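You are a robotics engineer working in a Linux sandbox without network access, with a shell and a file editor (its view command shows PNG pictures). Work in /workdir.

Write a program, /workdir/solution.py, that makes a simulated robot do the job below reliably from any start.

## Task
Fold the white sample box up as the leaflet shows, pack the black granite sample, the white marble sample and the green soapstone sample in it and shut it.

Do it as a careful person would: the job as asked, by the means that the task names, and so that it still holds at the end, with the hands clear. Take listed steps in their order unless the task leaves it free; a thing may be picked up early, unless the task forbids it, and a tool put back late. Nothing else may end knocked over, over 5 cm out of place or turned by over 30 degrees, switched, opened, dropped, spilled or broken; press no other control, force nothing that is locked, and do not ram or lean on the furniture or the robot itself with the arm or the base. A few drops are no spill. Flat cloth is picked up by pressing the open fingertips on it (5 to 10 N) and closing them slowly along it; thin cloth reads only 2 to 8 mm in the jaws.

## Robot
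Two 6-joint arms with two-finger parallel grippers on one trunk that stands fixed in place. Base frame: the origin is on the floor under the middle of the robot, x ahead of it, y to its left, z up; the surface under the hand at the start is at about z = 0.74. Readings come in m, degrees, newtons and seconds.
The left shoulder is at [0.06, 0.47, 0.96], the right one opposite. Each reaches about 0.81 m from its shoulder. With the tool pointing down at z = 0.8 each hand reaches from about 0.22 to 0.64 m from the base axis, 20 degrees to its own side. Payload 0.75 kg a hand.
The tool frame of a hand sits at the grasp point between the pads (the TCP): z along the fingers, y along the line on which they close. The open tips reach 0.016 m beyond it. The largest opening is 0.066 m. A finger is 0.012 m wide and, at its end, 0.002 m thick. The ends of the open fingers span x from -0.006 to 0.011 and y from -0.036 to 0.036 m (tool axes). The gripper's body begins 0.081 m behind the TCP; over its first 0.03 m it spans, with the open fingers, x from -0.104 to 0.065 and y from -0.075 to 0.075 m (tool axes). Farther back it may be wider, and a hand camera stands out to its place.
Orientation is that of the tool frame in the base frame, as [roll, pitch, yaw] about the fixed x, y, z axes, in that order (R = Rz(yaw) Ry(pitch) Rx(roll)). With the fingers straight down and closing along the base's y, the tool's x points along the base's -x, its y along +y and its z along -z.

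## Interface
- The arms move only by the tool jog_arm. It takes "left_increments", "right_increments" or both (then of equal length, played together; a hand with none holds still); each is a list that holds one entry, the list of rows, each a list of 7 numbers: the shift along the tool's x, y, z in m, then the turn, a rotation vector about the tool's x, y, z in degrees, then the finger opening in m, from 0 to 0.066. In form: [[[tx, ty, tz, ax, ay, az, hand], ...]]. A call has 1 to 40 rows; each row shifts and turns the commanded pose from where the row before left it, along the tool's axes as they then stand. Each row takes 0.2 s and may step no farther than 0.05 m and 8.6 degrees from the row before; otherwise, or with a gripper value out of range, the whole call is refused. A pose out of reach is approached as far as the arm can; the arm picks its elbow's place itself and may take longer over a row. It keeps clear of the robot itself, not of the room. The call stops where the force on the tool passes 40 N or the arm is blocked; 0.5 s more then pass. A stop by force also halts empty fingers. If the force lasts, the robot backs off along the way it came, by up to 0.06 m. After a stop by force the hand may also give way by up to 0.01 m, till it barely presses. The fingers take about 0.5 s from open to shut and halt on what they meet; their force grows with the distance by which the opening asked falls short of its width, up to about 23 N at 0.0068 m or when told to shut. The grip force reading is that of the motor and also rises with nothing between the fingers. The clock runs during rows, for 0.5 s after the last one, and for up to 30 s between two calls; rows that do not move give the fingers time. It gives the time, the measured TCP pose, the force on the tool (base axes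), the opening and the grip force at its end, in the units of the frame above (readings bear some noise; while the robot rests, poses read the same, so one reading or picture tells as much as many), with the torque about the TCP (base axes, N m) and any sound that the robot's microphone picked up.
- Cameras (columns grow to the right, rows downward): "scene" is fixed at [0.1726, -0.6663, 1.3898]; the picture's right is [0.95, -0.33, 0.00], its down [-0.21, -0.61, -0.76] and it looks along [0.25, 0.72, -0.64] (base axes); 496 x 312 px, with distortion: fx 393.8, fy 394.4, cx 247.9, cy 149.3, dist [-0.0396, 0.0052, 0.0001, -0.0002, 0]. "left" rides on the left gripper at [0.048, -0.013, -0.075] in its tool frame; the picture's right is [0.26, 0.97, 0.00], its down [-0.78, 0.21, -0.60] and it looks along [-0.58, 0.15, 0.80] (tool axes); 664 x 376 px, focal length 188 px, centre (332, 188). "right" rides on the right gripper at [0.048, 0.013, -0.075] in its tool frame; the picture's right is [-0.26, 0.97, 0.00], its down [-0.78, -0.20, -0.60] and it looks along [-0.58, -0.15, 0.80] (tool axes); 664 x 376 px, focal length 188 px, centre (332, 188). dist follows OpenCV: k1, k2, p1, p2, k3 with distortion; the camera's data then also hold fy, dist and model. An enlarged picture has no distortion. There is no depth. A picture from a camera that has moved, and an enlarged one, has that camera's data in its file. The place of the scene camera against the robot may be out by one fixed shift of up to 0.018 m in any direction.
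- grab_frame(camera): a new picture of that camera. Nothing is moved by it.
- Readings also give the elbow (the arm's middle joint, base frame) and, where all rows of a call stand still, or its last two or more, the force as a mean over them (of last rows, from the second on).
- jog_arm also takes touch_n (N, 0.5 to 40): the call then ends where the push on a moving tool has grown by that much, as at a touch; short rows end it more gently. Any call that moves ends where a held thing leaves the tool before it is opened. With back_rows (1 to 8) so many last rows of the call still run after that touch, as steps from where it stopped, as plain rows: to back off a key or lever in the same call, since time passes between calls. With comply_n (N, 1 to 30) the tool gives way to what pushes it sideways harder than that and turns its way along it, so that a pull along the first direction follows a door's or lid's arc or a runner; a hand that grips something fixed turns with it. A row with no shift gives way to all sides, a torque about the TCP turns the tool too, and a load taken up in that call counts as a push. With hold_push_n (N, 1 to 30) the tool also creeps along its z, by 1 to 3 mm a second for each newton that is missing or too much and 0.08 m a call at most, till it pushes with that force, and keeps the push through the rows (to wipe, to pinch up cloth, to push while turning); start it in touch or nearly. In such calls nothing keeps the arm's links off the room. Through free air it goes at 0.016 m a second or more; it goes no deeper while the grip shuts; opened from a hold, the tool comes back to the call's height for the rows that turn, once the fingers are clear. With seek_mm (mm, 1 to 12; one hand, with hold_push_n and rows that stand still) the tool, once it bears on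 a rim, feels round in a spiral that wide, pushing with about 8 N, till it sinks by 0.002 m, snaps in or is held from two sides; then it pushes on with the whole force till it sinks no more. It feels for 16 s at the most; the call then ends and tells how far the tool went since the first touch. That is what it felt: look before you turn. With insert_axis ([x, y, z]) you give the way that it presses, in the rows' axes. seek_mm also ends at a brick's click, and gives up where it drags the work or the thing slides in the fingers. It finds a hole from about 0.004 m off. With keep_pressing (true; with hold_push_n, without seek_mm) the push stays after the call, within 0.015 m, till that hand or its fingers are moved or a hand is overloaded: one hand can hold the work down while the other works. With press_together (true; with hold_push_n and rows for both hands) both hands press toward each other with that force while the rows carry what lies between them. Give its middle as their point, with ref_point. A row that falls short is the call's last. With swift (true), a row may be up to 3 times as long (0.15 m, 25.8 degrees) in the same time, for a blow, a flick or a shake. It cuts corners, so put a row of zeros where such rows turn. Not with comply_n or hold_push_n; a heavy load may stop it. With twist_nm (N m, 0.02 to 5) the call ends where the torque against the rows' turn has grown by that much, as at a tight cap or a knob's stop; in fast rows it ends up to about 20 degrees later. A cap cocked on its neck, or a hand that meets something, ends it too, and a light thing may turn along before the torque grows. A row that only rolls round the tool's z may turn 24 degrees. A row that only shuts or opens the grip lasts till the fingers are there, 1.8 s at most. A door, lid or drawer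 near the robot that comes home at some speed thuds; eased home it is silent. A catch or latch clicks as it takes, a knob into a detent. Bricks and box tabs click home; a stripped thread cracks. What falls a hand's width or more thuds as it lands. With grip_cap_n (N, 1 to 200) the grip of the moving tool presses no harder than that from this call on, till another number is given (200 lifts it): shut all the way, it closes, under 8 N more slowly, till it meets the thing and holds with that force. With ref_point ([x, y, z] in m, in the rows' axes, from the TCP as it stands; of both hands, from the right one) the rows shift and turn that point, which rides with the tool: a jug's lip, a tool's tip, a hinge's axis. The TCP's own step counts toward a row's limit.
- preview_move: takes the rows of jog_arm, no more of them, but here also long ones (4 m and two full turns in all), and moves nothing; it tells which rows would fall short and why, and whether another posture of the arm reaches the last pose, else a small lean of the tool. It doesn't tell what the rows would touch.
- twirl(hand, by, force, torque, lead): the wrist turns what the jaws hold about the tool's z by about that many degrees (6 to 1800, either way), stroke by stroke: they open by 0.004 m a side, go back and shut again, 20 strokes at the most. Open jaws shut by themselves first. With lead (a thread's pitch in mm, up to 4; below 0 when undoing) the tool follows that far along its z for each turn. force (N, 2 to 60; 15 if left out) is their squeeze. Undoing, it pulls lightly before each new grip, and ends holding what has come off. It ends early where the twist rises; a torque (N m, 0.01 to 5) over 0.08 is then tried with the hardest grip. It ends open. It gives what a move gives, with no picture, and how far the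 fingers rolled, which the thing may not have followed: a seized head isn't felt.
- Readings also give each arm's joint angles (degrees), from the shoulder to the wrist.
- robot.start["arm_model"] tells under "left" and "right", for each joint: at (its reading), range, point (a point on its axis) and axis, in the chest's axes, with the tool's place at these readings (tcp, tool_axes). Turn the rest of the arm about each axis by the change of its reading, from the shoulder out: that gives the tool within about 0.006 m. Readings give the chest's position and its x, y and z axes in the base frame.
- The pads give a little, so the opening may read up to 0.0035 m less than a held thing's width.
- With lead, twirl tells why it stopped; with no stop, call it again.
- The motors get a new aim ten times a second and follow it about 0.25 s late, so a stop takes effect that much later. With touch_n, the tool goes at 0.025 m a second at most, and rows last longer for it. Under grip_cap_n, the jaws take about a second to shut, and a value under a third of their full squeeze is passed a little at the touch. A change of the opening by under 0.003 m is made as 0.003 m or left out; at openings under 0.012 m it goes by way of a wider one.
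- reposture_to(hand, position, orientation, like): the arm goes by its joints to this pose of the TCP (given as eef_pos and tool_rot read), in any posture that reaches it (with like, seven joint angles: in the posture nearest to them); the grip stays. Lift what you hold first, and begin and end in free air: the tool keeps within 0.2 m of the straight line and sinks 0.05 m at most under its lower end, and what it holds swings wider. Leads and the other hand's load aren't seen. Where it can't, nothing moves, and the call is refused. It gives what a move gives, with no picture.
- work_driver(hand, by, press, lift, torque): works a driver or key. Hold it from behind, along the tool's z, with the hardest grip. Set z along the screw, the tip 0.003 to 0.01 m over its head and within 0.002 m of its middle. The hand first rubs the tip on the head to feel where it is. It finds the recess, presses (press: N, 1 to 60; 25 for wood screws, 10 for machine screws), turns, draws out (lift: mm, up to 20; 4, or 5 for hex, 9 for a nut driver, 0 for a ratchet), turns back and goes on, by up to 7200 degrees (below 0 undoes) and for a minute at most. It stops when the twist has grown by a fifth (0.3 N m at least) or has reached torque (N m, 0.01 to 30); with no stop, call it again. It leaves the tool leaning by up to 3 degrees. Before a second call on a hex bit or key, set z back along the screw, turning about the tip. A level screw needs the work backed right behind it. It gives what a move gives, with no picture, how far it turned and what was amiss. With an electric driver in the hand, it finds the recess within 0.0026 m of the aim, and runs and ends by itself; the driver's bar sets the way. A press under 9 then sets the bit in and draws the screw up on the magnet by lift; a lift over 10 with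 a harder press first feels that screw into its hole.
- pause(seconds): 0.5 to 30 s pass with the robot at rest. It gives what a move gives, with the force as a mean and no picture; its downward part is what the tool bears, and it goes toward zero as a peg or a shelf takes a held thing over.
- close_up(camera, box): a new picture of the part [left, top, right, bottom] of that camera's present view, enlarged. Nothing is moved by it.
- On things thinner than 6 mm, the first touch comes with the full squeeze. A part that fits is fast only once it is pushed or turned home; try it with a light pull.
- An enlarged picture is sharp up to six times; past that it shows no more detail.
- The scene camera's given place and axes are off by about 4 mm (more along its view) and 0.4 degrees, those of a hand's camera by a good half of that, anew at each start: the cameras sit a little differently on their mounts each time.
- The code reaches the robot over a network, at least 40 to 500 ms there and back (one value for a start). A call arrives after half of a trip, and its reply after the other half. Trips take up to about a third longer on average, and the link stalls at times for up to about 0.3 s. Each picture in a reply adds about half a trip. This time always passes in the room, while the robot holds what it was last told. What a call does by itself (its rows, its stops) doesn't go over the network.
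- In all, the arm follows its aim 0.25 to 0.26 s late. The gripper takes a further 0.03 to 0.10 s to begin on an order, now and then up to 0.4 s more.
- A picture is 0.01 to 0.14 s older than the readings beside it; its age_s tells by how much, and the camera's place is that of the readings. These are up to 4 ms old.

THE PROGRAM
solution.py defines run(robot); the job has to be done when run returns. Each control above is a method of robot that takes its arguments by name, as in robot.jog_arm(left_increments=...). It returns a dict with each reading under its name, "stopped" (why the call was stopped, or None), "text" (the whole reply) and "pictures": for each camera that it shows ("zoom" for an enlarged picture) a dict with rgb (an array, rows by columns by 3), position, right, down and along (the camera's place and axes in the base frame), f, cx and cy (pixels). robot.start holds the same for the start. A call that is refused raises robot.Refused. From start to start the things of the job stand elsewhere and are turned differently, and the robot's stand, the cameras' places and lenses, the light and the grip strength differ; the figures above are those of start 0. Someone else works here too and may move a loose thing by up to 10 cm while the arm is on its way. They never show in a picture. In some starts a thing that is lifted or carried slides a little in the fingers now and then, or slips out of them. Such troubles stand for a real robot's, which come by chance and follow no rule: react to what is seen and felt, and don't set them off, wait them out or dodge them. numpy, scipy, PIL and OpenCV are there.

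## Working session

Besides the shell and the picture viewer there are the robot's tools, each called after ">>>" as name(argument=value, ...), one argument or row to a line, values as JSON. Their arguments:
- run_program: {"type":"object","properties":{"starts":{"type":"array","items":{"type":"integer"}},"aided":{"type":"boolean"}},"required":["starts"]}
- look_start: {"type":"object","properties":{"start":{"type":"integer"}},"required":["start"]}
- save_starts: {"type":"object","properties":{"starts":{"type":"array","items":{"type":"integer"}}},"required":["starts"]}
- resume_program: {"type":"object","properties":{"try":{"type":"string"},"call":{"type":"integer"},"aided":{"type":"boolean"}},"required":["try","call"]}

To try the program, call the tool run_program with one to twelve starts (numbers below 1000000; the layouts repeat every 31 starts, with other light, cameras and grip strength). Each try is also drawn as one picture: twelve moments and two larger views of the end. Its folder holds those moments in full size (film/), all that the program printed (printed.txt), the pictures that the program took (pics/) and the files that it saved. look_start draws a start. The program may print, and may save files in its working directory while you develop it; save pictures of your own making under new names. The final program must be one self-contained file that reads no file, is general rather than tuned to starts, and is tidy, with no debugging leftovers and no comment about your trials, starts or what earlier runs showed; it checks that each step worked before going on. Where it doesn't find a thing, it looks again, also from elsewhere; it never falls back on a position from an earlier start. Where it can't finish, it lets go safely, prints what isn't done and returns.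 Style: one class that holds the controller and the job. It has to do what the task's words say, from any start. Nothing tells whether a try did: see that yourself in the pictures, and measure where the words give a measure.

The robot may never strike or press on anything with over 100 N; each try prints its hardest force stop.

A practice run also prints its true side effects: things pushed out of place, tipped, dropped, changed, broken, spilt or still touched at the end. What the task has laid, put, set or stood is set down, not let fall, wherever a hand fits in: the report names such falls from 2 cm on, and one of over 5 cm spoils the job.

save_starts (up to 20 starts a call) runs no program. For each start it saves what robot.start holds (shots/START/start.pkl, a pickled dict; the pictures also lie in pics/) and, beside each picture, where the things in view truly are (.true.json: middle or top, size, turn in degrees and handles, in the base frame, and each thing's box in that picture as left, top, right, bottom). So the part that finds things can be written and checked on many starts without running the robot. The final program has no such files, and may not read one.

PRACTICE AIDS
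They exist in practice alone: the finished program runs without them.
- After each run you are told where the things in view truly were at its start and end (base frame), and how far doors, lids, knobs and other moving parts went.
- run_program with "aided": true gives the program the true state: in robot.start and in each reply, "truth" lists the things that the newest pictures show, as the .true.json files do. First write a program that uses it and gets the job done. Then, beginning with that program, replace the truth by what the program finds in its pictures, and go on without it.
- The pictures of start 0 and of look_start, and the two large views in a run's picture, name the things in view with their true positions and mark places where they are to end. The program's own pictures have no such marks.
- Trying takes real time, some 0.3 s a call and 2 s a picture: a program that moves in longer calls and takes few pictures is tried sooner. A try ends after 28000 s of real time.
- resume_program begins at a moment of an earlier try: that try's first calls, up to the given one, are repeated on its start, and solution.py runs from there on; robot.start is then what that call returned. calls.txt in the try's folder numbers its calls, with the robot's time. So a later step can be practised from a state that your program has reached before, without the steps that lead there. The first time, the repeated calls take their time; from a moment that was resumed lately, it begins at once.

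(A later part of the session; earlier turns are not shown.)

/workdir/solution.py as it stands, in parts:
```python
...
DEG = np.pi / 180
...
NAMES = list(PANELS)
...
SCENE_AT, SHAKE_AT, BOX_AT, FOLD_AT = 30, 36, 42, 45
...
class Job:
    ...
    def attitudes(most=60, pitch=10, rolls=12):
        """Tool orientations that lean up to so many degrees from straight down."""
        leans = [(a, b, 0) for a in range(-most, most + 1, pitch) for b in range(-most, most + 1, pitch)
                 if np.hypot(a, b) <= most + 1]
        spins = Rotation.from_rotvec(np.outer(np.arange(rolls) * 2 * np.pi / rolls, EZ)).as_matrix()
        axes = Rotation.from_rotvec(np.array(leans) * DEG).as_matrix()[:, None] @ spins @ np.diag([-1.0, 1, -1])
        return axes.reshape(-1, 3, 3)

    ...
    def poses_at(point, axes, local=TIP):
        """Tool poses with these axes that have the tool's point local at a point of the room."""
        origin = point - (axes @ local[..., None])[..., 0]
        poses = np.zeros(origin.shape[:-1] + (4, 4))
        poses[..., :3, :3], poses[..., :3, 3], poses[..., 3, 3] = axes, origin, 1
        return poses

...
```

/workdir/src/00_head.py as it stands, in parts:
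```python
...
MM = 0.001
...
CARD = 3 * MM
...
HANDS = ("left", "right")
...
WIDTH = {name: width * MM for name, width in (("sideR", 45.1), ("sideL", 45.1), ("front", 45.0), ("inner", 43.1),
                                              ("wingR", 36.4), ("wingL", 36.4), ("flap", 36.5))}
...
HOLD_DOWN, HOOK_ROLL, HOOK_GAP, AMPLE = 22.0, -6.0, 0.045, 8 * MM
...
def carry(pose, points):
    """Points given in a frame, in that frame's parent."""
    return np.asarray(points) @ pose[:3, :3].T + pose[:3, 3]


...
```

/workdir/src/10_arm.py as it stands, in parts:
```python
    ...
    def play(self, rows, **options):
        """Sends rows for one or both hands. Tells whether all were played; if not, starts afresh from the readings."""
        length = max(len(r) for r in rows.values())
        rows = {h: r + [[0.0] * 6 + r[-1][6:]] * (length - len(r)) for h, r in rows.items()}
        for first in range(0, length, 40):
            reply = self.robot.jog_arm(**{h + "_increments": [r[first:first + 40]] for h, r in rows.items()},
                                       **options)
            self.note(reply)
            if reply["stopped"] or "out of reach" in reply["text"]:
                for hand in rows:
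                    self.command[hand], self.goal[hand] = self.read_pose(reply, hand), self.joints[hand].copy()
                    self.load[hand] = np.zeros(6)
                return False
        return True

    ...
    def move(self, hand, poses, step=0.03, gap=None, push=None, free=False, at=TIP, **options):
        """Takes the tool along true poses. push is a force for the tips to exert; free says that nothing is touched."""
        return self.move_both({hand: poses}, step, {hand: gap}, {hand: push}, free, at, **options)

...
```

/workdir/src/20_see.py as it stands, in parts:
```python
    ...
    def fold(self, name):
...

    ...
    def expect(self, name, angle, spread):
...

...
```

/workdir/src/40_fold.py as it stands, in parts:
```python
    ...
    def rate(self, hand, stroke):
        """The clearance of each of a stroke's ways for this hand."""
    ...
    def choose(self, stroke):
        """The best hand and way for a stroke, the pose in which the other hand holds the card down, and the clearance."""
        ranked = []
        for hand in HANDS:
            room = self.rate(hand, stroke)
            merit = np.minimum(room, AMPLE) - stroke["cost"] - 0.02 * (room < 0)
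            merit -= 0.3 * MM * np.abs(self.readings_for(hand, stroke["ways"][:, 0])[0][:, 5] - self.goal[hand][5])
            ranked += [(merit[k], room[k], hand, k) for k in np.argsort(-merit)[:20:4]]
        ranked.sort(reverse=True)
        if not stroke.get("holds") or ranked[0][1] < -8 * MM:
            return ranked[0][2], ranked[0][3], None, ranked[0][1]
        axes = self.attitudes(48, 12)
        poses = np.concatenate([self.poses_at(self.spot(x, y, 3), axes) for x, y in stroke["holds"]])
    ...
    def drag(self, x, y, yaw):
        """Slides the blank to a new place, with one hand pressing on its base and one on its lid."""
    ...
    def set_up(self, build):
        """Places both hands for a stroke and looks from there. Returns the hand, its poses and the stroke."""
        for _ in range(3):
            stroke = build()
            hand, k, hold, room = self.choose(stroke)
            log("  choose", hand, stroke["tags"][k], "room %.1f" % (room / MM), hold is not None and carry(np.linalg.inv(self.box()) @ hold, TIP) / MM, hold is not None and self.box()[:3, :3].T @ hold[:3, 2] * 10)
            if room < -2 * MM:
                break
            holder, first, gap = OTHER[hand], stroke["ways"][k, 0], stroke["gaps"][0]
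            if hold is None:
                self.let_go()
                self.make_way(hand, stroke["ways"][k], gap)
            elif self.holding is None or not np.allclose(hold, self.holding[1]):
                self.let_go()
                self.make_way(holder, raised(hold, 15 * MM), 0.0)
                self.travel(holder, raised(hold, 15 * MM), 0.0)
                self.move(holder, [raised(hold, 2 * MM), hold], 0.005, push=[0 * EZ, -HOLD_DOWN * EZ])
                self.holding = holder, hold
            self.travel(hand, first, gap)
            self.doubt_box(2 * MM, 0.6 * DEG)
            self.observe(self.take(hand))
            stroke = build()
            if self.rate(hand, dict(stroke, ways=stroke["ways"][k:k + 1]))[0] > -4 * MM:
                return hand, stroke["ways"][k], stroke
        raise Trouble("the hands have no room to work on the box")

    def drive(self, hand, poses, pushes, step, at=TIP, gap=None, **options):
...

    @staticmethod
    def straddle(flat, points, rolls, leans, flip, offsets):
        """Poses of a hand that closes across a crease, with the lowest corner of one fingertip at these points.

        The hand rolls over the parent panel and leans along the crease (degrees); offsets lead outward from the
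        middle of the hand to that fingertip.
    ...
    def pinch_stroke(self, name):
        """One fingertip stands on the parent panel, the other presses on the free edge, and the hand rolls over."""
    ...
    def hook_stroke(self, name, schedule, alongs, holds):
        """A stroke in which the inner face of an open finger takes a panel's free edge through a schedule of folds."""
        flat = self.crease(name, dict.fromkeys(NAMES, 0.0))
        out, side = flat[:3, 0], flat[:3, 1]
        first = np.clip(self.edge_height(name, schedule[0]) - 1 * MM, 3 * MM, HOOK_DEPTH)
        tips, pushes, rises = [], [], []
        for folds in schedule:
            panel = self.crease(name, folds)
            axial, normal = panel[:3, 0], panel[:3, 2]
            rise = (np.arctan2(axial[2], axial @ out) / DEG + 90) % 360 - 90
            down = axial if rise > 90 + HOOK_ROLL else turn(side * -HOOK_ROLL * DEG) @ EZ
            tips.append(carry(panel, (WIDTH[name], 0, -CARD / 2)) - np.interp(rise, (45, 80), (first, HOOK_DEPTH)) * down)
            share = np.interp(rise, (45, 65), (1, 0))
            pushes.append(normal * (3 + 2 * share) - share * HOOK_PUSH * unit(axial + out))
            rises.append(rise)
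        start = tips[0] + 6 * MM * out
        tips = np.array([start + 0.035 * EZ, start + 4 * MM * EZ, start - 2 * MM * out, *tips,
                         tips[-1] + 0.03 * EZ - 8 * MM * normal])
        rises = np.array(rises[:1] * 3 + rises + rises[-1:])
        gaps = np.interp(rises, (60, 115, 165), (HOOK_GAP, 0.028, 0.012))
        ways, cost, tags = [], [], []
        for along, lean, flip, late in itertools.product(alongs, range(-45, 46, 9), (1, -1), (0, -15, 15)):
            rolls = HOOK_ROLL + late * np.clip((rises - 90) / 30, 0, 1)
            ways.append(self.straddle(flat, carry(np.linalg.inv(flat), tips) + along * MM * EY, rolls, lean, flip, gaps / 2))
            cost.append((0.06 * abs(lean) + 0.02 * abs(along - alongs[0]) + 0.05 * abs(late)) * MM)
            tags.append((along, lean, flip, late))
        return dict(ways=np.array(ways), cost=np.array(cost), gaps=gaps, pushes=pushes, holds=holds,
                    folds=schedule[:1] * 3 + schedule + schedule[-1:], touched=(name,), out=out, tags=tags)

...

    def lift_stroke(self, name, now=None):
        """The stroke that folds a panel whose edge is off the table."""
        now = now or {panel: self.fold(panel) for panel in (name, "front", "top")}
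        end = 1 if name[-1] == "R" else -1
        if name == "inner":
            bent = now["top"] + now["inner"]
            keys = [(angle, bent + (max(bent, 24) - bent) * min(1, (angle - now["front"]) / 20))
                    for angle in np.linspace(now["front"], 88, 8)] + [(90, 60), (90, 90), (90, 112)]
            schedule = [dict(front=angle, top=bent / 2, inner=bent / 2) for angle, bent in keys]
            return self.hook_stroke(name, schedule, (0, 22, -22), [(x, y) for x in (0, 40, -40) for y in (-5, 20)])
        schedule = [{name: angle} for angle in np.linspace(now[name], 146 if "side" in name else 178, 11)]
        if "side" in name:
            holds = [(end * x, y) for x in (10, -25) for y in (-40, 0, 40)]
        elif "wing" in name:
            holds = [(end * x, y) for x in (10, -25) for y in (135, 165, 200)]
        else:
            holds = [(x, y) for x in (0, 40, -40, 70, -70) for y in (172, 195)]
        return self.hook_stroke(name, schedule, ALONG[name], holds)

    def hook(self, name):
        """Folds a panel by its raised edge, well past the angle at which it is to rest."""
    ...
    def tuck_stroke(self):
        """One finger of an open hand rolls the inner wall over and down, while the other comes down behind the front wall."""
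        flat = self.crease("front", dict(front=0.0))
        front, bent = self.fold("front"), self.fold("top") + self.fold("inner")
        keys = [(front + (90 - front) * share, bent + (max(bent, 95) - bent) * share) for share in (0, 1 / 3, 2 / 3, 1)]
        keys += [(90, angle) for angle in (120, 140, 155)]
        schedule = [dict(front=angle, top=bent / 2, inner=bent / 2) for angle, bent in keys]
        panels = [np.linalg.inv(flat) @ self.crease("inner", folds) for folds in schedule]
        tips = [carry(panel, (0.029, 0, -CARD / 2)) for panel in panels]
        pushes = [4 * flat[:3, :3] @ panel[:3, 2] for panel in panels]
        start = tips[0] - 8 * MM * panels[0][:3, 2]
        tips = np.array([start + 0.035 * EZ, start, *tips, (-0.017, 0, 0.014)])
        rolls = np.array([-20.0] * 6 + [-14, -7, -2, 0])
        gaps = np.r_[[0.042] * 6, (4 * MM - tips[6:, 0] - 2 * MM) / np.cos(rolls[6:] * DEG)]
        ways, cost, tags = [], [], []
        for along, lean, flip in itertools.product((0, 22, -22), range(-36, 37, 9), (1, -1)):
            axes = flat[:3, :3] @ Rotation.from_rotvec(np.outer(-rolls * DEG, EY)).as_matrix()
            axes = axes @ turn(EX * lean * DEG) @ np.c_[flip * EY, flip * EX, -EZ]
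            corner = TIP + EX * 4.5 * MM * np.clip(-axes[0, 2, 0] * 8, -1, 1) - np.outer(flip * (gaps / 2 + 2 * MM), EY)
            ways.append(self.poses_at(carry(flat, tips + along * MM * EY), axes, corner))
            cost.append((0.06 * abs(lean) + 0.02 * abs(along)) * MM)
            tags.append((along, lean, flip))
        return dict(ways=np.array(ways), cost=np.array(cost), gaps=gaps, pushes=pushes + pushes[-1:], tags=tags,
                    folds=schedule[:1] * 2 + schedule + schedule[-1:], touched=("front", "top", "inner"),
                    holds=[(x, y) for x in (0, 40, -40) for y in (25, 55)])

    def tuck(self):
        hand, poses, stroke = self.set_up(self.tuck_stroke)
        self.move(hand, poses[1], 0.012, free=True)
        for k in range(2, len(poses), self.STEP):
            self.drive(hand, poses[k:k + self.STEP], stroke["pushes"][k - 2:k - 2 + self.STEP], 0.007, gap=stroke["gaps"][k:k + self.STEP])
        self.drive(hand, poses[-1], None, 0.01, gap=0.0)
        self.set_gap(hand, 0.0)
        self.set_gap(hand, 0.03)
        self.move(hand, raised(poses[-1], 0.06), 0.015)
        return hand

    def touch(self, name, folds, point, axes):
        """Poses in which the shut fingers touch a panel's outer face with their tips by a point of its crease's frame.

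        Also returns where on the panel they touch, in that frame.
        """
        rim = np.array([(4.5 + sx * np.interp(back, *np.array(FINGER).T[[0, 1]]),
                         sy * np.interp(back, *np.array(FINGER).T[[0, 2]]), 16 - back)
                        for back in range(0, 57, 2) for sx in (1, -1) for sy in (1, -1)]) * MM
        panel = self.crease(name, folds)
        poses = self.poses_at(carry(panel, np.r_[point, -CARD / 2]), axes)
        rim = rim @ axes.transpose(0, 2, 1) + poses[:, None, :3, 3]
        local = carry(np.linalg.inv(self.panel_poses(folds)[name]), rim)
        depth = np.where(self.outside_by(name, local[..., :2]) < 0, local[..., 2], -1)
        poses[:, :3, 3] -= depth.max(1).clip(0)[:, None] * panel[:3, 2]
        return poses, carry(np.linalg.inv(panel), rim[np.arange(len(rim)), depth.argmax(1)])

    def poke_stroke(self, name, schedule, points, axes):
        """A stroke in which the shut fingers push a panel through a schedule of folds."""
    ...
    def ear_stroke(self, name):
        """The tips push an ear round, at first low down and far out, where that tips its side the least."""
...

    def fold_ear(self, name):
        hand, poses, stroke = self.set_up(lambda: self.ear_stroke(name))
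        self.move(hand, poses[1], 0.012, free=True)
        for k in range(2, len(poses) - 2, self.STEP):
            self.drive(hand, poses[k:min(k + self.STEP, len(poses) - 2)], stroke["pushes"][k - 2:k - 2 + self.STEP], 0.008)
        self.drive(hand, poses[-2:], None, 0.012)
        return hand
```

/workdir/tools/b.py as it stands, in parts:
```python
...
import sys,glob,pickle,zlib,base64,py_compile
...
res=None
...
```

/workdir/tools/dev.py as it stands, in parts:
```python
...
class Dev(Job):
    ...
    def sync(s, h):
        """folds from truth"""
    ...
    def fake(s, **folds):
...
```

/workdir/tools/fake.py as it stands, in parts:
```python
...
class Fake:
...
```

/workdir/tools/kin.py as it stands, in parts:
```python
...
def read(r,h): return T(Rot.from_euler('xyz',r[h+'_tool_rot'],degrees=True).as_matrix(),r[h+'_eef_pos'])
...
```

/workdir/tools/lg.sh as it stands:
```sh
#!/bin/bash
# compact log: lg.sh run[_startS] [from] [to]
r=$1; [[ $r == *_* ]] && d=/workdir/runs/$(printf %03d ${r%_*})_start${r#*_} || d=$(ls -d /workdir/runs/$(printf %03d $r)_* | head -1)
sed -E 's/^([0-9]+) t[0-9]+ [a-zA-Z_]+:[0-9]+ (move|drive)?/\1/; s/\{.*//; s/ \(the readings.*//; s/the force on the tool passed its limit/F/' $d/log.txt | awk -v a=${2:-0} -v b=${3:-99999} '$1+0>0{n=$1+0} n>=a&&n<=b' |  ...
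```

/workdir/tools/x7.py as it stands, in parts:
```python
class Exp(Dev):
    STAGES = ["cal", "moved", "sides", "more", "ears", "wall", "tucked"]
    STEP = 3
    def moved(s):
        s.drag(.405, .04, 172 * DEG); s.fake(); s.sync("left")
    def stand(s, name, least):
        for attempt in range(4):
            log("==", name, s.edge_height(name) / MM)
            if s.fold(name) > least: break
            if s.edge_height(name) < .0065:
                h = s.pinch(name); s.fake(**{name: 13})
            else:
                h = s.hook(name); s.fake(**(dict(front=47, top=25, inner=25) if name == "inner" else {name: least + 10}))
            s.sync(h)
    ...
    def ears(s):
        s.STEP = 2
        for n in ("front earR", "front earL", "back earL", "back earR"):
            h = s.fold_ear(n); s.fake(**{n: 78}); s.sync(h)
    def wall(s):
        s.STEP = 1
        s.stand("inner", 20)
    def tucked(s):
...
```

```bash
cd /workdir && tools/lg.sh 32 96 325 | cut -c1-130
```

```text
97 R tip -26,42,21 miss -1,2,-7 F -4,-7,-5 g0.0 sideR=71.9 sideL=69.8 front earL=-1.3 back earL=-1.3 box 387,43,162 
102drag L tip -28,-55,4 miss -3,-2,1 F 9,0,15 g0.0 R tip -78,142,4 miss 12,-5,1 F 16,11,22 g0.0 box 425,61,170 
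103drag L tip -24,-56,35 miss 1,-4,-8 F -1,-0,-6 g0.0 R tip -93,148,38 miss -3,0,-5 F -4,-5,-5 g0.0 box 426,61,171 
 choose left [ 3.3 4.5 -8.3 3.3] room 13.2 [-35. 30. 3.] [ 0.7 -4. -9.1]
111 L tip 155,-112,6 miss -0,3,6 F 12,-7,16 g0.0 sideR=69.9 
112 L tip 145,-114,7 miss -0,0,-4 F 2,1,-4 g0.0 sideR=73.5 front earR=8.5 
113 L tip 94,-110,14 miss 1,2,-3 F 10,-2,4 g0.0 sideR=81.5 front earR=40.0 
114 L tip 80,-86,25 miss 2,1,-4 F 9,-3,3 g0.0 sideR=75.1 front earR=74.6 
115 L tip 81,-58,29 miss 1,-1,-4 F 8,-4,3 g0.0 sideR=68.5 front earR=111.7 
116 L tip 97,-36,25 miss -1,-0,-4 F -8,3,-4 g0.0 sideR=64.4 front earR=151.0 
117 L tip 87,-45,61 miss 1,-2,-9 F 0,0,-5 g0.0 front earR=78.6 
 choose left [-2.7 3.6 -8.9 3.2] room 12.6 [35. 30. 3.] [-4. -0.7 -9.1]
125 L tip -156,-115,2 miss -2,-1,3 F 13,-4,4 g0.0 sideL=67.9 
126 L tip -141,-117,4 miss 1,-3,-8 F -15,2,-5 g0.0 sideL=68.8 front earL=11.2 
127 L tip -95,-111,12 miss 1,3,-5 F -13,2,-6 g0.0 sideL=81.9 front earL=42.5 
128 L tip -77,-87,24 miss 2,3,-6 F -6,1,-6 g0.0 sideL=78.0 front earL=77.4 
129 L tip -80,-57,33 miss 2,2,-1 F 10,-6,3 g0.0 sideL=66.6 front earL=113.8 
130 L tip -98,-35,28 miss 1,0,-1 F 12,-6,4 g0.0 sideL=61.6 front earL=151.3 
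131 L tip -86,-42,62 miss 1,-0,-8 F -3,1,-5 g0.0 front earL=78.4 
 choose right [ 1. -5.8 -8.1 3.6] room 8.1 [35. -0. 3.] [ 0. 0. -10.]
137travel R tip -140,104,39 miss 2,-4,-0 F 12,11,3 g0.0 box 427,61,171 
140 R tip -122,108,5 miss 3,-1,-8 F -14,-10,-7 g0.0 sideL=65.9 back earL=11.0 
141 R tip -92,105,11 miss 2,-0,-6 F -12,-8,-7 g0.0 sideL=75.7 back earL=38.1 
142 R tip -84,82,28 miss 2,-2,-3 F 8,9,1 g0.0 sideL=52.5 back earL=74.5 
143 R tip -94,58,36 miss -1,-1,1 F 11,12,2 g0.0 sideL=50.6 back earL=109.1 
144 R tip -107,39,32 miss -2,-2,2 F 14,14,2 g0.0 back earL=150.3 
145 R tip -95,47,66 miss 0,-1,-6 F -4,-4,-4 g0.0 sideL=54.5 back earL=76.9 
 choose right [ 2.8 -5.5 -7.9 3. ] room 7.8 [-35. -30. 3.] [-0.3 2.1 -9.8]
147 L tip 34,-0,22 miss -1,-0,-6 F -7,7,-4 g0.0 box 427,62,171 
154 R tip 132,111,6 miss 0,2,-6 F 2,2,-4 g0.0 sideR=71.8 back earR=9.7 
155 R tip 97,106,13 miss 1,-1,-3 F 7,6,4 g0.0 sideR=82.7 back earR=37.4 box 427,61,171 
156 R tip 86,84,26 miss 0,-1,-4 F 6,9,4 g0.0 sideR=73.1 back earR=69.5 
157 R tip 92,60,29 miss 2,0,-5 F 5,10,3 g0.0 sideR=66.7 back earR=113.8 
158 R tip 107,41,24 miss 3,1,-5 F 3,10,5 g0.0 sideR=60.0 back earR=160.0 
159 R tip 95,49,58 miss 0,2,-12 F 1,1,-5 g0.0 back earR=111.9 
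== inner 0.32831587399362316
 choose left (0, 0, 1, 0) room 18.1 False False
162 L tip -33,-30,21 miss 2,-1,-7 F -5,2,-5 g0.0 back earR=110.7 
163travel L tip -3,-136,28 miss -3,2,2 F -0,-0,3 g65.8 back earR=82.8 
 roll -2.3 grip 0.0 force 22
170set_gap L tip 1,-137,2 miss 1,1,-0 F 4,-6,26 g61.9 box 427,63,171 
171 L tip 1,-137,6 miss 1,-1,-0 F 10,-10,26 g61.4 top=5.5 inner=5.0 
 roll 5.2 grip 14.1 force 20
172 L tip 1,-135,11 miss 1,-1,-0 F 11,-12,25 g60.3 top=11.9 inner=11.5 
 roll 14.8 grip 12.3 force 20
173 L tip -0,-130,17 miss -0,-1,-2 F 12,-12,24 g47.1 top=2.2 inner=5.0 box 427,62,171 
 roll 32.9 grip 0.0 force 19
174 L tip -2,-134,22 miss -2,-5,3 F 11,-9,8 g65.0 box 429,58,171 
175 L tip 2,-128,42 miss 2,1,-7 F -12,8,-5 g66.0 box 428,58,171 
== inner 5.922349177039821
 choose left (0, 0, 1, 0) room 16.2 False False
184 L tip 1,-138,2 miss 1,-0,0 F 8,-8,23 g65.3 box 429,57,171 
 roll -0.9 grip 0.2 force 22
186 L tip 1,-135,7 miss 1,0,0 F 9,-8,25 g59.3 top=7.1 inner=11.1 
 roll 7.1 grip 13.3 force 22
187 L tip 1,-134,12 miss 1,0,0 F 10,-9,25 g58.0 top=12.7 inner=18.5 
 roll 16.7 grip 13.1 force 21
188 L tip 0,-131,18 miss 0,-3,-1 F 12,-13,27 g51.0 top=17.5 inner=34.1 box 429,57,170 
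 roll 34.7 grip 5.6 force 18
189 L tip -2,-133,23 miss -2,-5,4 F 11,-10,7 g65.0 top=3.5 inner=11.4 box 430,53,170 
== inner 11.679897511457371
 choose left (22, -9, 1, 0) room 9.3 [-40. 20. 3.] [-0.9 -6.1 -7.9]
199 L tip 18,-130,27 miss 1,6,-1 F 1,-8,-4 g46.0 front=5.7 top=13.1 inner=25.0 
200 L tip 18,-116,47 miss 1,8,-1 F -1,-5,-5 g45.5 front=18.7 top=15.8 inner=28.0 
201 L tip 20,-108,58 miss 2,3,-6 F -1,-3,-8 g45.2 front=29.0 top=14.6 inner=25.8 
202 L tip 20,-95,69 miss 3,0,-6 F -1,-2,-8 g40.6 front=42.3 inner=24.6 
203 L tip 19,-78,81 miss 1,1,-2 F 9,-7,0 g36.9 front=58.8 top=12.3 inner=22.2 
204 L tip 19,-64,84 miss 1,-1,-2 F 8,-8,0 g33.3 front=70.7 
205 L tip 19,-47,85 miss 1,0,-1 F 8,-8,2 g29.6 front=84.1 front earR=89.2 front earL=90.8 
206 L tip 16,-35,72 miss -1,-2,1 F 8,-7,7 g16.9 front=100.6 sideR=61.6 front earR=115.1 sideL=57.8 front earL=114.8 
207 L tip 16,-22,65 miss -1,7,11 F 5,-3,15 g16.1 front=111.0 top=15.2 sideR=59.6 front earR=149.1 front earL=145.0 box 430,52,170 
208 L tip 16,-17,53 miss -1,13,12 F 3,-2,2 g12.0 front=112.1 top=29.8 inner=33.7 sideR=57.1 sideL=56.6 front earL=147.8 !! stopped
209 L tip 15,-31,76 miss -2,-4,-3 F 1,-2,-4 g12.0 front=104.9 top=18.5 inner=21.9 sideR=55.8 front earR=124.9 sideL=55.4 front ear
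== inner 77.04564001512281
211_run_code box 431,52,170 
 choose left (0, 0, 1) room 9.3 [-40. 55. 3.] [ 0.7 -4. -9.1]
212 R tip -52,3,71 miss -11,-16,43 F -5,-6,-5 g0.0 front=102.8 front earR=121.2 front earL=121.2 box 430,48,171 
213travel L tip 151,-257,219 miss -3,-0,5 F -7,3,-0 g12.0 front=61.1 top=11.9 inner=15.1 front earR=84.8 front earL=83.6 box 426,3
218 L tip -3,-61,69 miss -3,-1,1 F -1,-1,4 g42.1 front=63.9 
219 L tip 5,-54,57 miss 5,2,-4 F 8,-7,3 g42.1 front=71.8 
221 L tip -0,-61,52 miss -0,-5,2 F 6,-4,12 g42.4 front=58.2 box 428,29,171 
222 L tip -1,-64,38 miss -1,-5,-4 F -1,-2,3 g42.1 front=50.5 box 429,27,171 
223 L tip 2,-66,25 miss 2,-7,-7 F 10,-7,1 g35.1 front=52.3 
226 L tip -3,-73,17 miss -3,-7,1 F 9,-5,6 g19.2 top=14.2 inner=16.8 
227 L tip -2,-60,21 miss -2,6,5 F -2,-0,8 g3.4 front=81.3 top=9.1 inner=12.3 front earL=85.0 box 430,31,171 
229set_gap L tip -0,-62,16 miss -0,4,0 F 2,-1,2 g30.4 front=62.7 front earL=83.5 
230 L tip 3,-67,67 miss 3,-1,-8 F -0,-0,-5 g30.4 front=63.6 
```

```bash
cd /workdir && grep -h '!!' runs/03[012]_*/log.txt | sed 's/.*!!//' | cut -c1-220
```

```text
 stopped in row 5 (right hand): the held thing left the tool; the commanded pose is now the measured one
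 stopped in row 3 (left hand): the held thing left the tool; the commanded pose is now the measured one
```

```bash
cd /workdir && python3 - <<'E'
p='src/10_arm.py'; s=open(p).read()
s=s.replace("""                for hand in rows:
                    self.command[hand], self.goal[hand]""","""                for hand in HANDS:
                    self.command[hand], self.goal[hand]""")
open(p,'w').write(s)
p='src/40_fold.py'; s=open(p).read()
s=s.replace("""            elif self.holding is None or not np.allclose(hold, self.holding[1]):""","""            elif self.holding is None or not np.allclose(hold, self.holding[1]) or not self.load[holder].any():""")
s=s.replace("""                    for angle in np.linspace(now["front"], 88, 8)] + [(90, 60), (90, 90), (90, 112)]""","""                    for angle in np.linspace(now["front"], 96, 8)]""")
s=s.replace("""gaps = np.interp(rises, (60, 115, 165), (HOOK_GAP, 0.028, 0.012))""","""gaps = np.interp(rises, (60, 125, 170), (HOOK_GAP, 0.032, 0.016))""")
s=s.replace("""        pushes = [4 * flat[:3, :3] @ panel[:3, 2] for panel in panels]
        start = tips[0] - 8 * MM * panels[0][:3, 2]
""","""        pushes = [force * flat[:3, :3] @ panel[:3, 2] for panel, force in zip(panels, (2, 6, 8, 8, 8, 8, 8))]
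        start = np.array([max(carry(panels[0], (WIDTH["inner"], 0, 0))[0], tips[0][0]) + 10 * MM, 0, tips[0][2]])
""")
s=s.replace("""        self.drive(hand, poses[-2:], None, 0.012)
        return hand
""","""        self.drive(hand, poses[-2:], None, 0.012)
        return hand
""")
a=s.index("    def fold_ear")
s=s[:a]+'''    def nudge_stroke(self, name):
        """The tips push a side upright again."""
        end, axes = (1 if name[-1] == "R" else -1), self.attitudes(48, 12)
        schedule = [{name: angle} for angle in np.linspace(self.fold(name), 96, 3)]
        stroke = self.poke_stroke(name, schedule, [np.array([30, 0]) * MM] * 3, axes)
        return dict(stroke, cost=6 * MM * (1 + axes[:, 2, 2]), holds=[(end * x, y) for x in (0, -35) for y in (-30, 0, 30)])

    def poke(self, build):
        hand, poses, stroke = self.set_up(build)
'''+s[s.index("        self.move(hand, poses[1], 0.012, free=True)\n        for k in range(2, len(poses) - 2, self.STEP)"):]
open(p,'w').write(s)
p='tools/x7.py'; s=open(p).read()
s=s.replace("h = s.fold_ear(n)","h = s.poke(lambda: s.ear_stroke(n))").replace('"ears", "wall"','"ears", "nudged", "wall"')
s=s.replace('''    def wall(s):
        s.STEP = 1''','''    def nudged(s):
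        s.STEP = 9
        s.expect("back earR", 83, 1)
        for n in ("sideR", "sideL"):
            h = s.poke(lambda: s.nudge_stroke(n)); s.fake(**{n: 72}); s.sync(h)
    def wall(s):
        s.STEP = 2''').replace('s.stand("inner", 20)','s.stand("inner", 40)').replace("if s.fold(name) > least: break",'if s.fold("front" if name == "inner" else name) > least: break')
open(p,'w').write(s)
E
python3 tools/b.py x7 32 ears && time python3 tools/fake.py 26 && grep -E "choose|==|TROUB" /tmp/log.txt | cut -c1-170
```

```text
resume /workdir/runs/032_start26 call 161
TROUBLE the hands have no room to work on the box
  choose left [  0.   0. -10.] room 17.9 [-35.  30.   3.] [ 0.6 -4.  -9.1]
  choose left [-6.1  1.  -7.9] room -8.2 False False
TROUBLE the hands have no room to work on the box
real	0m3.065s
user	0m3.278s
sys	0m0.250s
```

```bash
cd /workdir && python3 - <<'E'
p='src/40_fold.py'; s=open(p).read()
s=s.replace("""        poses = self.poses_at(carry(panel, np.r_[point, -CARD / 2]), axes)
""","""        poses = self.poses_at(carry(panel, np.insert(point, 2, -CARD / 2, -1)), axes)
""")
s=s.replace("""        end, axes = (1 if name[-1] == "R" else -1), self.attitudes(48, 12)
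""","""        end, axes = (1 if name[-1] == "R" else -1), self.attitudes(48, 12)
        points, axes = np.repeat([(30, 0), (30, 50), (30, -50)], len(axes), 0) * MM, np.tile(axes, (3, 1, 1))
""").replace("schedule, [np.array([30, 0]) * MM] * 3, axes)","schedule, [points] * 3, axes)")
open(p,'w').write(s)
E
python3 tools/b.py x7 32 ears && time python3 tools/fake.py 26 && grep -E "choose|==|TROUB" /tmp/log.txt | cut -c1-170
```

```text
resume /workdir/runs/032_start26 call 161
TROUBLE the hands have no room to work on the box
  choose left [  0.   0. -10.] room 17.9 [-35.  30.   3.] [ 0.6 -4.  -9.1]
  choose right [-1.  -6.1 -7.9] room -5.0 [35. 30.  3.] [  0.   0. -10.]
TROUBLE the hands have no room to work on the box
real	0m3.964s
user	0m4.243s
sys	0m0.381s
```

```bash
cd /workdir && python3 - <<'E'
p='src/40_fold.py'; s=open(p).read()
a=s.index("    def nudge_stroke"); b=s.index("    def poke(self")
s=s[:a]+s[b:]
s=s.replace("""        schedule = [{name: angle} for angle in np.linspace(now[name], 146 if "side" in name else 178, 11)]
        if "side" in name:
""","""        last = 178 if "side" not in name else 98 if self.fold("front ear" + name[-1]) > 45 else 150
        schedule = [{name: angle} for angle in self.sweep(now[name], last)]
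        if "side" in name:
""").replace("""    def lift_stroke(self, name, now=None):""","""    @staticmethod
    def sweep(first, last):
        return np.linspace(first, last, 2 + int(abs(last - first) / 15))

    def lift_stroke(self, name, now=None):""")
open(p,'w').write(s)
p='tools/x7.py'; s=open(p).read()
s=s.replace("h = s.poke(lambda: s.nudge_stroke(n)); s.fake","""if n == "sideL": s.drag(.40, .06, 178 * DEG); s.fake(); s.sync("left")
            h = s.hook(n); s.fake""")
open(p,'w').write(s)
E
cat > tools/r3.py <<'E'
"""room table per stroke: r3.py yaw..."""
import sys,runpy,numpy as np,os
sys.path.insert(0,'/workdir/tools'); from fake import Fake
os.chdir('/tmp'); G=runpy.run_path('/tmp/sol_r3.py'); globals().update(G)
j=G['Dev'](Fake(26))
def setf(d):
    j.state[FOLD_AT:]=0
    for n,a in d.items(): j.expect(n,a,1)
S={'sideR':70,'sideL':70}; E=dict(S,**{n:77 for n in NAMES if 'ear' in n}); T=dict(E,sideR=90,sideL=90,front=90,top=90,inner=90)
J={}
for e in 'RL':
    J['pin'+e]=({},lambda e=e:j.pinch_stroke('side'+e)); J['hook'+e]=({'side'+e:13},lambda e=e:j.lift_stroke('side'+e))
    J['fe'+e]=(S,lambda e=e:j.ear_stroke('front ear'+e)); J['be'+e]=(S,lambda e=e:j.ear_stroke('back ear'+e))
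    J['nud'+e]=(dict(E,**{'side'+e:56}),lambda e=e:j.lift_stroke('side'+e))
    J['wp'+e]=(T,lambda e=e:j.pinch_stroke('wing'+e)); J['wh'+e]=(dict(T,**{'wing'+e:13}),lambda e=e:j.lift_stroke('wing'+e))
xs=np.arange(.36,.481,.02); ys=(-.03,.03,.09,.15)
for yaw in map(int,sys.argv[1:]):
    print('yaw',yaw,' x=.36...48'); print('      '+' '.join(f'{n:7s}' for n in J))
    for y in ys:
        o=f'{y:5.2f} '
        for n,(f,b) in J.items():
            setf(f)
            for x in xs:
                j.state[BOX_AT:BOX_AT+3]=x,y,yaw*DEG
                st=b(); r=max(j.rate(h,st).max() for h in HANDS)/MM
                o+='.' if r<0 else str(int(min(r,9)))
            o+=' '
        print(o,flush=True)
E
python3 tools/b.py x7 32 ears && cp solution.py /tmp/sol_r3.py && time python3 tools/fake.py 26 && grep -E "choose|==|TROUB" /tmp/log.txt | cut -c1-170; (OMP_NUM_THREADS=1 nohup python3 tools/r3.py 180 165 195 150 210 > /tmp/r3.txt 2>&1 &)
```

```text
resume /workdir/runs/032_start26 call 161
MARK nudged 189
MARK wall 215
MARK tucked 235
  choose left (0, 0, -1, 0) room 13.3 [-25.  40.   3.] [ 0.6 -4.  -9.1]
  choose left (25, -18, 1, 0) room 8.8 [25. 40.  3.] [-2.1 -0.1 -9.8]
== inner 0.32831587399362316
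  choose left (0, 0, -1, 0) room 18.1 False False
== inner 9.984179418690008
  choose left (0, 0, -1, 0) room 8.2 [ 0. 20.  3.] [ 0.2 -5.9 -8.1]
== inner 83.9347496861479
  choose left (0, -9, -1) room 8.3 [-0. 55.  3.] [ 0.1 -4.1 -9.1]
real	0m6.752s
user	0m9.091s
sys	0m0.232s
```

>>> resume_program(
  try="032_start26",
  call=161,
  aided=true,
)

```text
start 26: the program ran to its end; ended at 502 s after 79 calls; force stops 0; side effects: sample box is still touched; sample box front is still touched; sample box roll is still touched; picture: runs/033_start26/film.png
truly, at the start (base frame, m): white sample box middle [0.445, 0.015, 0.741], turned 162.0 degrees; black granite sample middle [0.326, 0.271, 0.749], turned -24.0 degrees; white sample box inside top [0.444, 0.013, 0.743], turned 162.0 degrees; white marble sample middle [0.517, 0.353, 0.749], turned 175.0 degrees; green soapstone sample middle [0.361, -0.307, 0.749], turned -71.0 degrees; white sample box right front ear middle [0.348, 0.149, 0.741], turned to -0.0 degrees (shut 90.0, open 0.0); white sample box right back ear middle [0.288, -0.032, 0.741], turned to 0.0 degrees (shut 90.0, open 0.0); white sample box back wall middle [0.415, -0.075, 0.741], turned to -0.0 degrees (shut 90.0, open 0.0); white sample box right lid wing middle [0.268, -0.122, 0.741], turned to 0.0 degrees (shut 90.0, open 0.0); white sample box lid middle [0.387, -0.159, 0.741], turned to -0.0 degrees (shut 90.0, open 0.0); white sample box inner wall middle [0.491, 0.153, 0.741], turned to 0.0 degrees (shut 90.0, open 0.0); white sample box wall top middle [0.483, 0.129, 0.741], turned to -0.0 degrees (shut 90.0, open 0.0); white sample box front wall middle [0.475, 0.104, 0.741], turned to -0.0 degrees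 (shut 90.0, open 0.0); white sample box right side middle [0.317, 0.057, 0.741], turned to 0.0 degrees (shut 90.0, open 0.0); white sample box lid flap middle [0.36, -0.239, 0.741], turned to 0.0 degrees (shut 90.0, open 0.0); white sample box left lid wing middle [0.503, -0.201, 0.741], turned to 0.0 degrees (shut 90.0, open 0.0)
truly, at the end (base frame, m): white sample box middle [0.417, 0.057, 0.756], turned 174.0 degrees; black granite sample middle [0.319, 0.275, 0.749], turned -33.0 degrees; white sample box inside top [0.417, 0.055, 0.757], turned 174.0 degrees; white marble sample middle [0.517, 0.353, 0.749], turned 175.0 degrees; green soapstone sample middle [0.361, -0.307, 0.749], turned -71.0 degrees; white sample box wall top middle [0.422, 0.106, 0.814], turned to 5.0 degrees (shut 90.0, open 0.0); white sample box back wall middle [0.407, -0.035, 0.741], turned to 11.4 degrees (shut 90.0, open 0.0); white sample box front wall middle [0.423, 0.118, 0.79], turned to 103.5 degrees (shut 90.0, open 0.0); white sample box inner wall middle [0.42, 0.091, 0.833], turned to 9.6 degrees (shut 90.0, open 0.0); white sample box left front ear middle [0.528, 0.095, 0.801], turned to 111.9 degrees (shut 90.0, open 0.0); white sample box right back ear middle [0.301, -0.007, 0.774], turned to 82.4 degrees (shut 90.0, open 0.0); white sample box left back ear middle [0.516, -0.033, 0.774], turned to 76.6 degrees (shut 90.0, open 0.0); white sample box right front ear middle [0.316, 0.118, 0.801], turned to 111.9 degrees (shut 90.0, open 0.0); white sample box lid middle [0.397, -0.124, 0.742], turned to -0.0 degrees (shut 90.0, open 0.0); white sample box right side middle [0.291, 0.068, 0.772], turned to 48.2 degrees (shut 90.0, open 0.0); white sample box left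 side middle [0.542, 0.04, 0.772], turned to 48.0 degrees (shut 90.0, open 0.0)
truly, parts that move: white sample box right front ear turns from 90 (shut) to 0 (open) degrees: -0 at the start, -0.8 to 160.5 on the way, 111.9 at the end; white sample box right back ear turns from 90 (shut) to 0 (open) degrees: 0 at the start, 0 to 82.6 on the way, 82.4 at the end; white sample box back wall turns from 90 (shut) to 0 (open) degrees: -0 at the start, -0 to 11.4 on the way, 11.4 at the end; white sample box right lid wing turns from 90 (shut) to 0 (open) degrees: 0 at the start, 0 to 0.2 on the way, 0.2 at the end; white sample box lid turns from 90 (shut) to 0 (open) degrees: -0 at the start, -0 to -0 on the way, -0 at the end; white sample box inner wall turns from 90 (shut) to 0 (open) degrees: 0 at the start, 0 to 26.1 on the way, 9.6 at the end; white sample box wall top turns from 90 (shut) to 0 (open) degrees: -0 at the start, -0 to 17.1 on the way, 5 at the end; white sample box front wall turns from 90 (shut) to 0 (open) degrees: -0 at the start, -0.1 to 129.4 on the way, 103.5 at the end
MARK nudged 191
MARK wall 220
MARK tucked 240
```

```bash
cd /workdir && tools/lg.sh 33 96 325 | cut -c1-130; cat /tmp/r3.txt
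```

```text
162 L tip -33,-30,21 miss 2,-1,-7 F -6,3,-6 g0.0 sideR=60.1 front earR=77.9 sideL=54.5 front earL=78.0 back earL=76.7 box 427,61,1
165 R tip -24,38,6 miss 1,-2,3 F 7,9,24 g0.0 box 427,62,171 
167set_up left back earR=82.6 
169 L tip 102,-4,32 miss -10,-4,1 F 7,-4,1 g45.0 sideR=71.3 
170 L tip 92,-1,36 miss 2,-1,-2 F 13,-8,4 g37.7 sideR=92.1 
171 L tip 98,-1,63 miss 1,-1,-6 F -7,7,-3 g36.9 sideR=72.2 box 427,61,171 
178drag L tip 28,-20,3 miss -6,-2,0 F -13,3,9 g0.0 R tip 9,188,3 miss 3,-2,0 F -7,-9,11 g0.0 box 414,59,172 
 choose left (25, -36, 1, 0) room 2.9 [25. 40. 3.] [-2.1 -0.3 -9.8]
187 L tip -103,-12,21 miss 13,9,-10 F -14,4,-4 g45.5 sideL=67.3 
188 L tip -90,-20,35 miss -0,1,-6 F -23,7,-6 g38.5 sideL=92.1 box 413,61,173 
189 L tip -95,-22,62 miss 3,-0,-9 F -0,0,-5 g37.2 sideL=70.3 box 412,62,174 
== inner 0.2323836536606283
 choose left (0, 0, -1, 0) room 18.0 False False
192 R tip 26,41,19 miss 2,-0,-9 F -3,-9,-4 g0.0 box 413,62,174 
 roll -2.4 grip 0.0 force 21
202 L tip 2,-137,5 miss 2,-1,-0 F 8,-9,24 g59.3 top=5.5 inner=4.9 
 roll 5.3 grip 13.3 force 21
203 L tip 2,-136,11 miss 2,-1,-0 F 10,-11,26 g58.2 top=11.8 inner=11.6 
 roll 15.3 grip 13.9 force 19
204 L tip -0,-133,17 miss -0,-4,-1 F 12,-14,27 g52.0 top=17.0 inner=26.1 box 413,61,173 
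 roll 32.9 grip 7.2 force 17
205 L tip -2,-134,22 miss -2,-5,3 F 10,-10,8 g65.0 top=2.2 inner=6.9 box 415,57,173 
== inner 7.366370724758653
 choose left (0, 0, -1, 0) room 8.1 [-0. 20. 3.] [-1.2 -6. -7.9]
213 L tip 3,-143,4 miss 3,0,1 F 8,-9,3 g45.8 box 416,57,173 
214 L tip 3,-120,53 miss 3,2,-2 F 0,-7,-4 g45.8 front=18.7 top=17.1 inner=23.7 
215 L tip 1,-88,79 miss 1,0,1 F 9,-9,1 g42.9 front=48.8 top=15.0 inner=20.5 
216 L tip 1,-52,88 miss 1,-1,2 F 9,-9,2 g36.7 front=79.3 top=12.4 inner=17.4 sideR=69.9 front earR=85.3 sideL=68.3 front earL=85.0
217 L tip 1,-34,84 miss 1,-0,1 F 8,-10,3 g33.0 front=93.7 front earR=100.2 front earL=99.6 
218 L tip 2,-44,110 miss 2,-4,-7 F -1,2,-5 g32.8 front=45.3 top=4.8 inner=9.2 front earR=78.0 front earL=78.1 
== inner 74.98659248111439
 choose left (0, 0, 1) room 14.0 [ 0. 55. 3.] [ 0.5 -4. -9.1]
221 R tip 3,20,20 miss 3,-0,-8 F -5,-8,-7 g0.0 box 416,58,173 
224travel L tip 2,-161,88 miss 2,-0,-2 F -9,3,-2 g41.6 box 417,58,173 
227 L tip -0,-145,58 miss -0,1,3 F 7,-5,4 g41.6 front=50.7 top=6.1 inner=10.4 
228 L tip 9,-102,69 miss 9,11,0 F 8,-6,1 g41.3 front=79.1 sideR=68.5 front earR=85.0 sideL=67.0 front earL=84.7 
229 L tip 7,-78,57 miss 7,2,-5 F 8,-9,4 g41.1 front=98.7 top=11.1 inner=13.6 sideR=67.5 front earR=117.1 front earL=114.7 
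230 L tip -1,-75,43 miss -1,-16,1 F 17,-15,20 g41.1 front=110.1 top=12.0 inner=9.7 sideR=63.6 front earR=155.5 sideL=63.1 front ea
231 L tip -1,-66,42 miss -1,-8,10 F 16,-10,23 g35.1 front=118.9 top=10.7 sideR=52.5 front earR=160.5 sideL=52.6 front earL=159.4 
232 L tip -3,-65,37 miss -3,-4,12 F 12,-3,19 g28.6 front=123.5 top=5.0 sideR=42.2 front earR=156.6 sideL=42.1 front earL=156.4 
233 L tip -4,-64,37 miss -4,-0,15 F 9,1,20 g23.7 sideR=40.9 front earR=151.4 sideL=40.8 front earL=151.2 
234 L tip -4,-62,36 miss -4,4,21 F 9,2,23 g19.5 front earR=153.3 front earL=153.1 
235 L tip -4,-52,37 miss -4,14,21 F 5,-2,18 g0.0 front=122.6 front earR=152.2 front earL=151.8 
237set_gap L tip -4,-64,34 miss -4,2,18 F 7,-6,20 g29.1 front=129.4 sideR=31.1 front earR=147.7 sideL=31.1 front earL=147.6 
238 L tip -3,-71,67 miss -3,-5,-9 F -4,2,-8 g30.4 front=103.6 back=11.1 sideR=47.7 front earR=111.9 sideL=47.6 front earL=111.9 bo
 LOST BOX
yaw 180  x=.36...48
      pinR    hookR   feR     beR     nudR    wpR     whR     pinL    hookL   feL     beL     nudL    wpL     whL    
-0.03 ..39999 ...9999 .799999 .799999 ..99999 ..99999 ..39999 99991.. 999.... 9999999 9999999 9998... 9999999 9999999 
 0.03 ..39999 ...9999 .799999 .799999 ..99999 ..99999 ..39999 99991.. 999.... 9999999 9999997 9997... 9999999 999999. 
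 0.09 ..39999 ...9999 .799999 .799999 ..99999 ..99999 ..39999 999996. 99995.. 9999999 999953. 999994. 999999. 999991. 
 0.15 ..39999 ...9999 .799999 .799999 ..99999 ..99999 ..39999 9999994 999994. 9999999 922.... 9999996 99996.. 9999... 
yaw 165  x=.36...48
      pinR    hookR   feR     beR     nudR    wpR     whR     pinL    hookL   feL     beL     nudL    wpL     whL    
-0.03 .999999 ..99999 9999999 ..49999 .799999 ...2999 ....799 9999999 9999993 99996.. 9999999 9999998 9999999 9999999 
 0.03 .999999 ..99999 9999999 ..49999 .799999 ...2999 ....999 999998. 99996.. 9999963 9999999 999985. 9999999 9999999 
 0.09 .999999 ..99999 9999999 ..49999 .799999 ...4999 ....999 99981.. 996.... 9999996 9999998 9992... 9999999 9999999 
 0.15 .999999 ..99999 9999999 ..49999 .799999 ...4999 ....999 9999... 999.... 9999999 99972.. 99991.. 9999999 9999999 
yaw 195  x=.36...48
      pinR    hookR   feR     beR     nudR    wpR     whR     pinL    hookL   feL     beL     nudL    wpL     whL    
-0.03 .999999 ..99999 ..39999 9999999 .899999 9999999 9999999 999998. 99996.. 9999999 9999962 999974. 999.... 992.... 
 0.03 .999999 ..99999 ..39999 9999999 .899999 9999999 9999999 9999999 9999993 9999999 99996.. 9999997 99..... 9...... 
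 0.09 .999999 ..99999 ..39999 9999999 .899999 9999999 9999999 9999999 9999999 9999999 971.... 9999999 7...... ....... 
 0.15 .999999 ..99999 ..39999 9999999 .899999 9999999 9999999 9999999 9999999 9999999 960.... 9999999 95..... 7...... 
yaw 150  x=.36...48
      pinR    hookR   feR     beR     nudR    wpR     whR     pinL    hookL   feL     beL     nudL    wpL     whL    
-0.03 9999999 9999999 9999999 ...1999 9999999 ....199 .....99 9999999 9999999 3...... 9999999 9999999 9999999 9999999 
 0.03 9999999 9999999 9999999 ...1999 9999999 ....299 .....99 9999999 9999999 994.... 9999999 9999999 9999999 9999999 
 0.09 9999999 9999999 9999999 ...0999 9999999 ....599 .....99 9999994 9999972 99993.. 9999999 9999985 9999999 9999999 
 0.15 9999999 9999999 9999999 ...1999 9999999 ....599 .....99 99995.. 9996... 999993. 999997. 9985... 9999999 9999999 
yaw 210  x=.36...48
      pinR    hookR   feR     beR     nudR    wpR     whR     pinL    hookL   feL     beL     nudL    wpL     whL    
-0.03 9999999 9999999 ...1999 9999999 9999999 9999999 9999999 9999999 9999999 9999999 993.... 9999999 ....... ....... 
 0.03 9999999 9999999 ...1999 9999999 9999999 999999. 9999999 9999999 9999999 9999999 2...... 9999999 ....... ....... 
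 0.09 9999999 9999999 ...1999 9999999 9999999 99991.. 9999999 9999999 9999999 9999999 641.... 9999999 4...... ....... 
```

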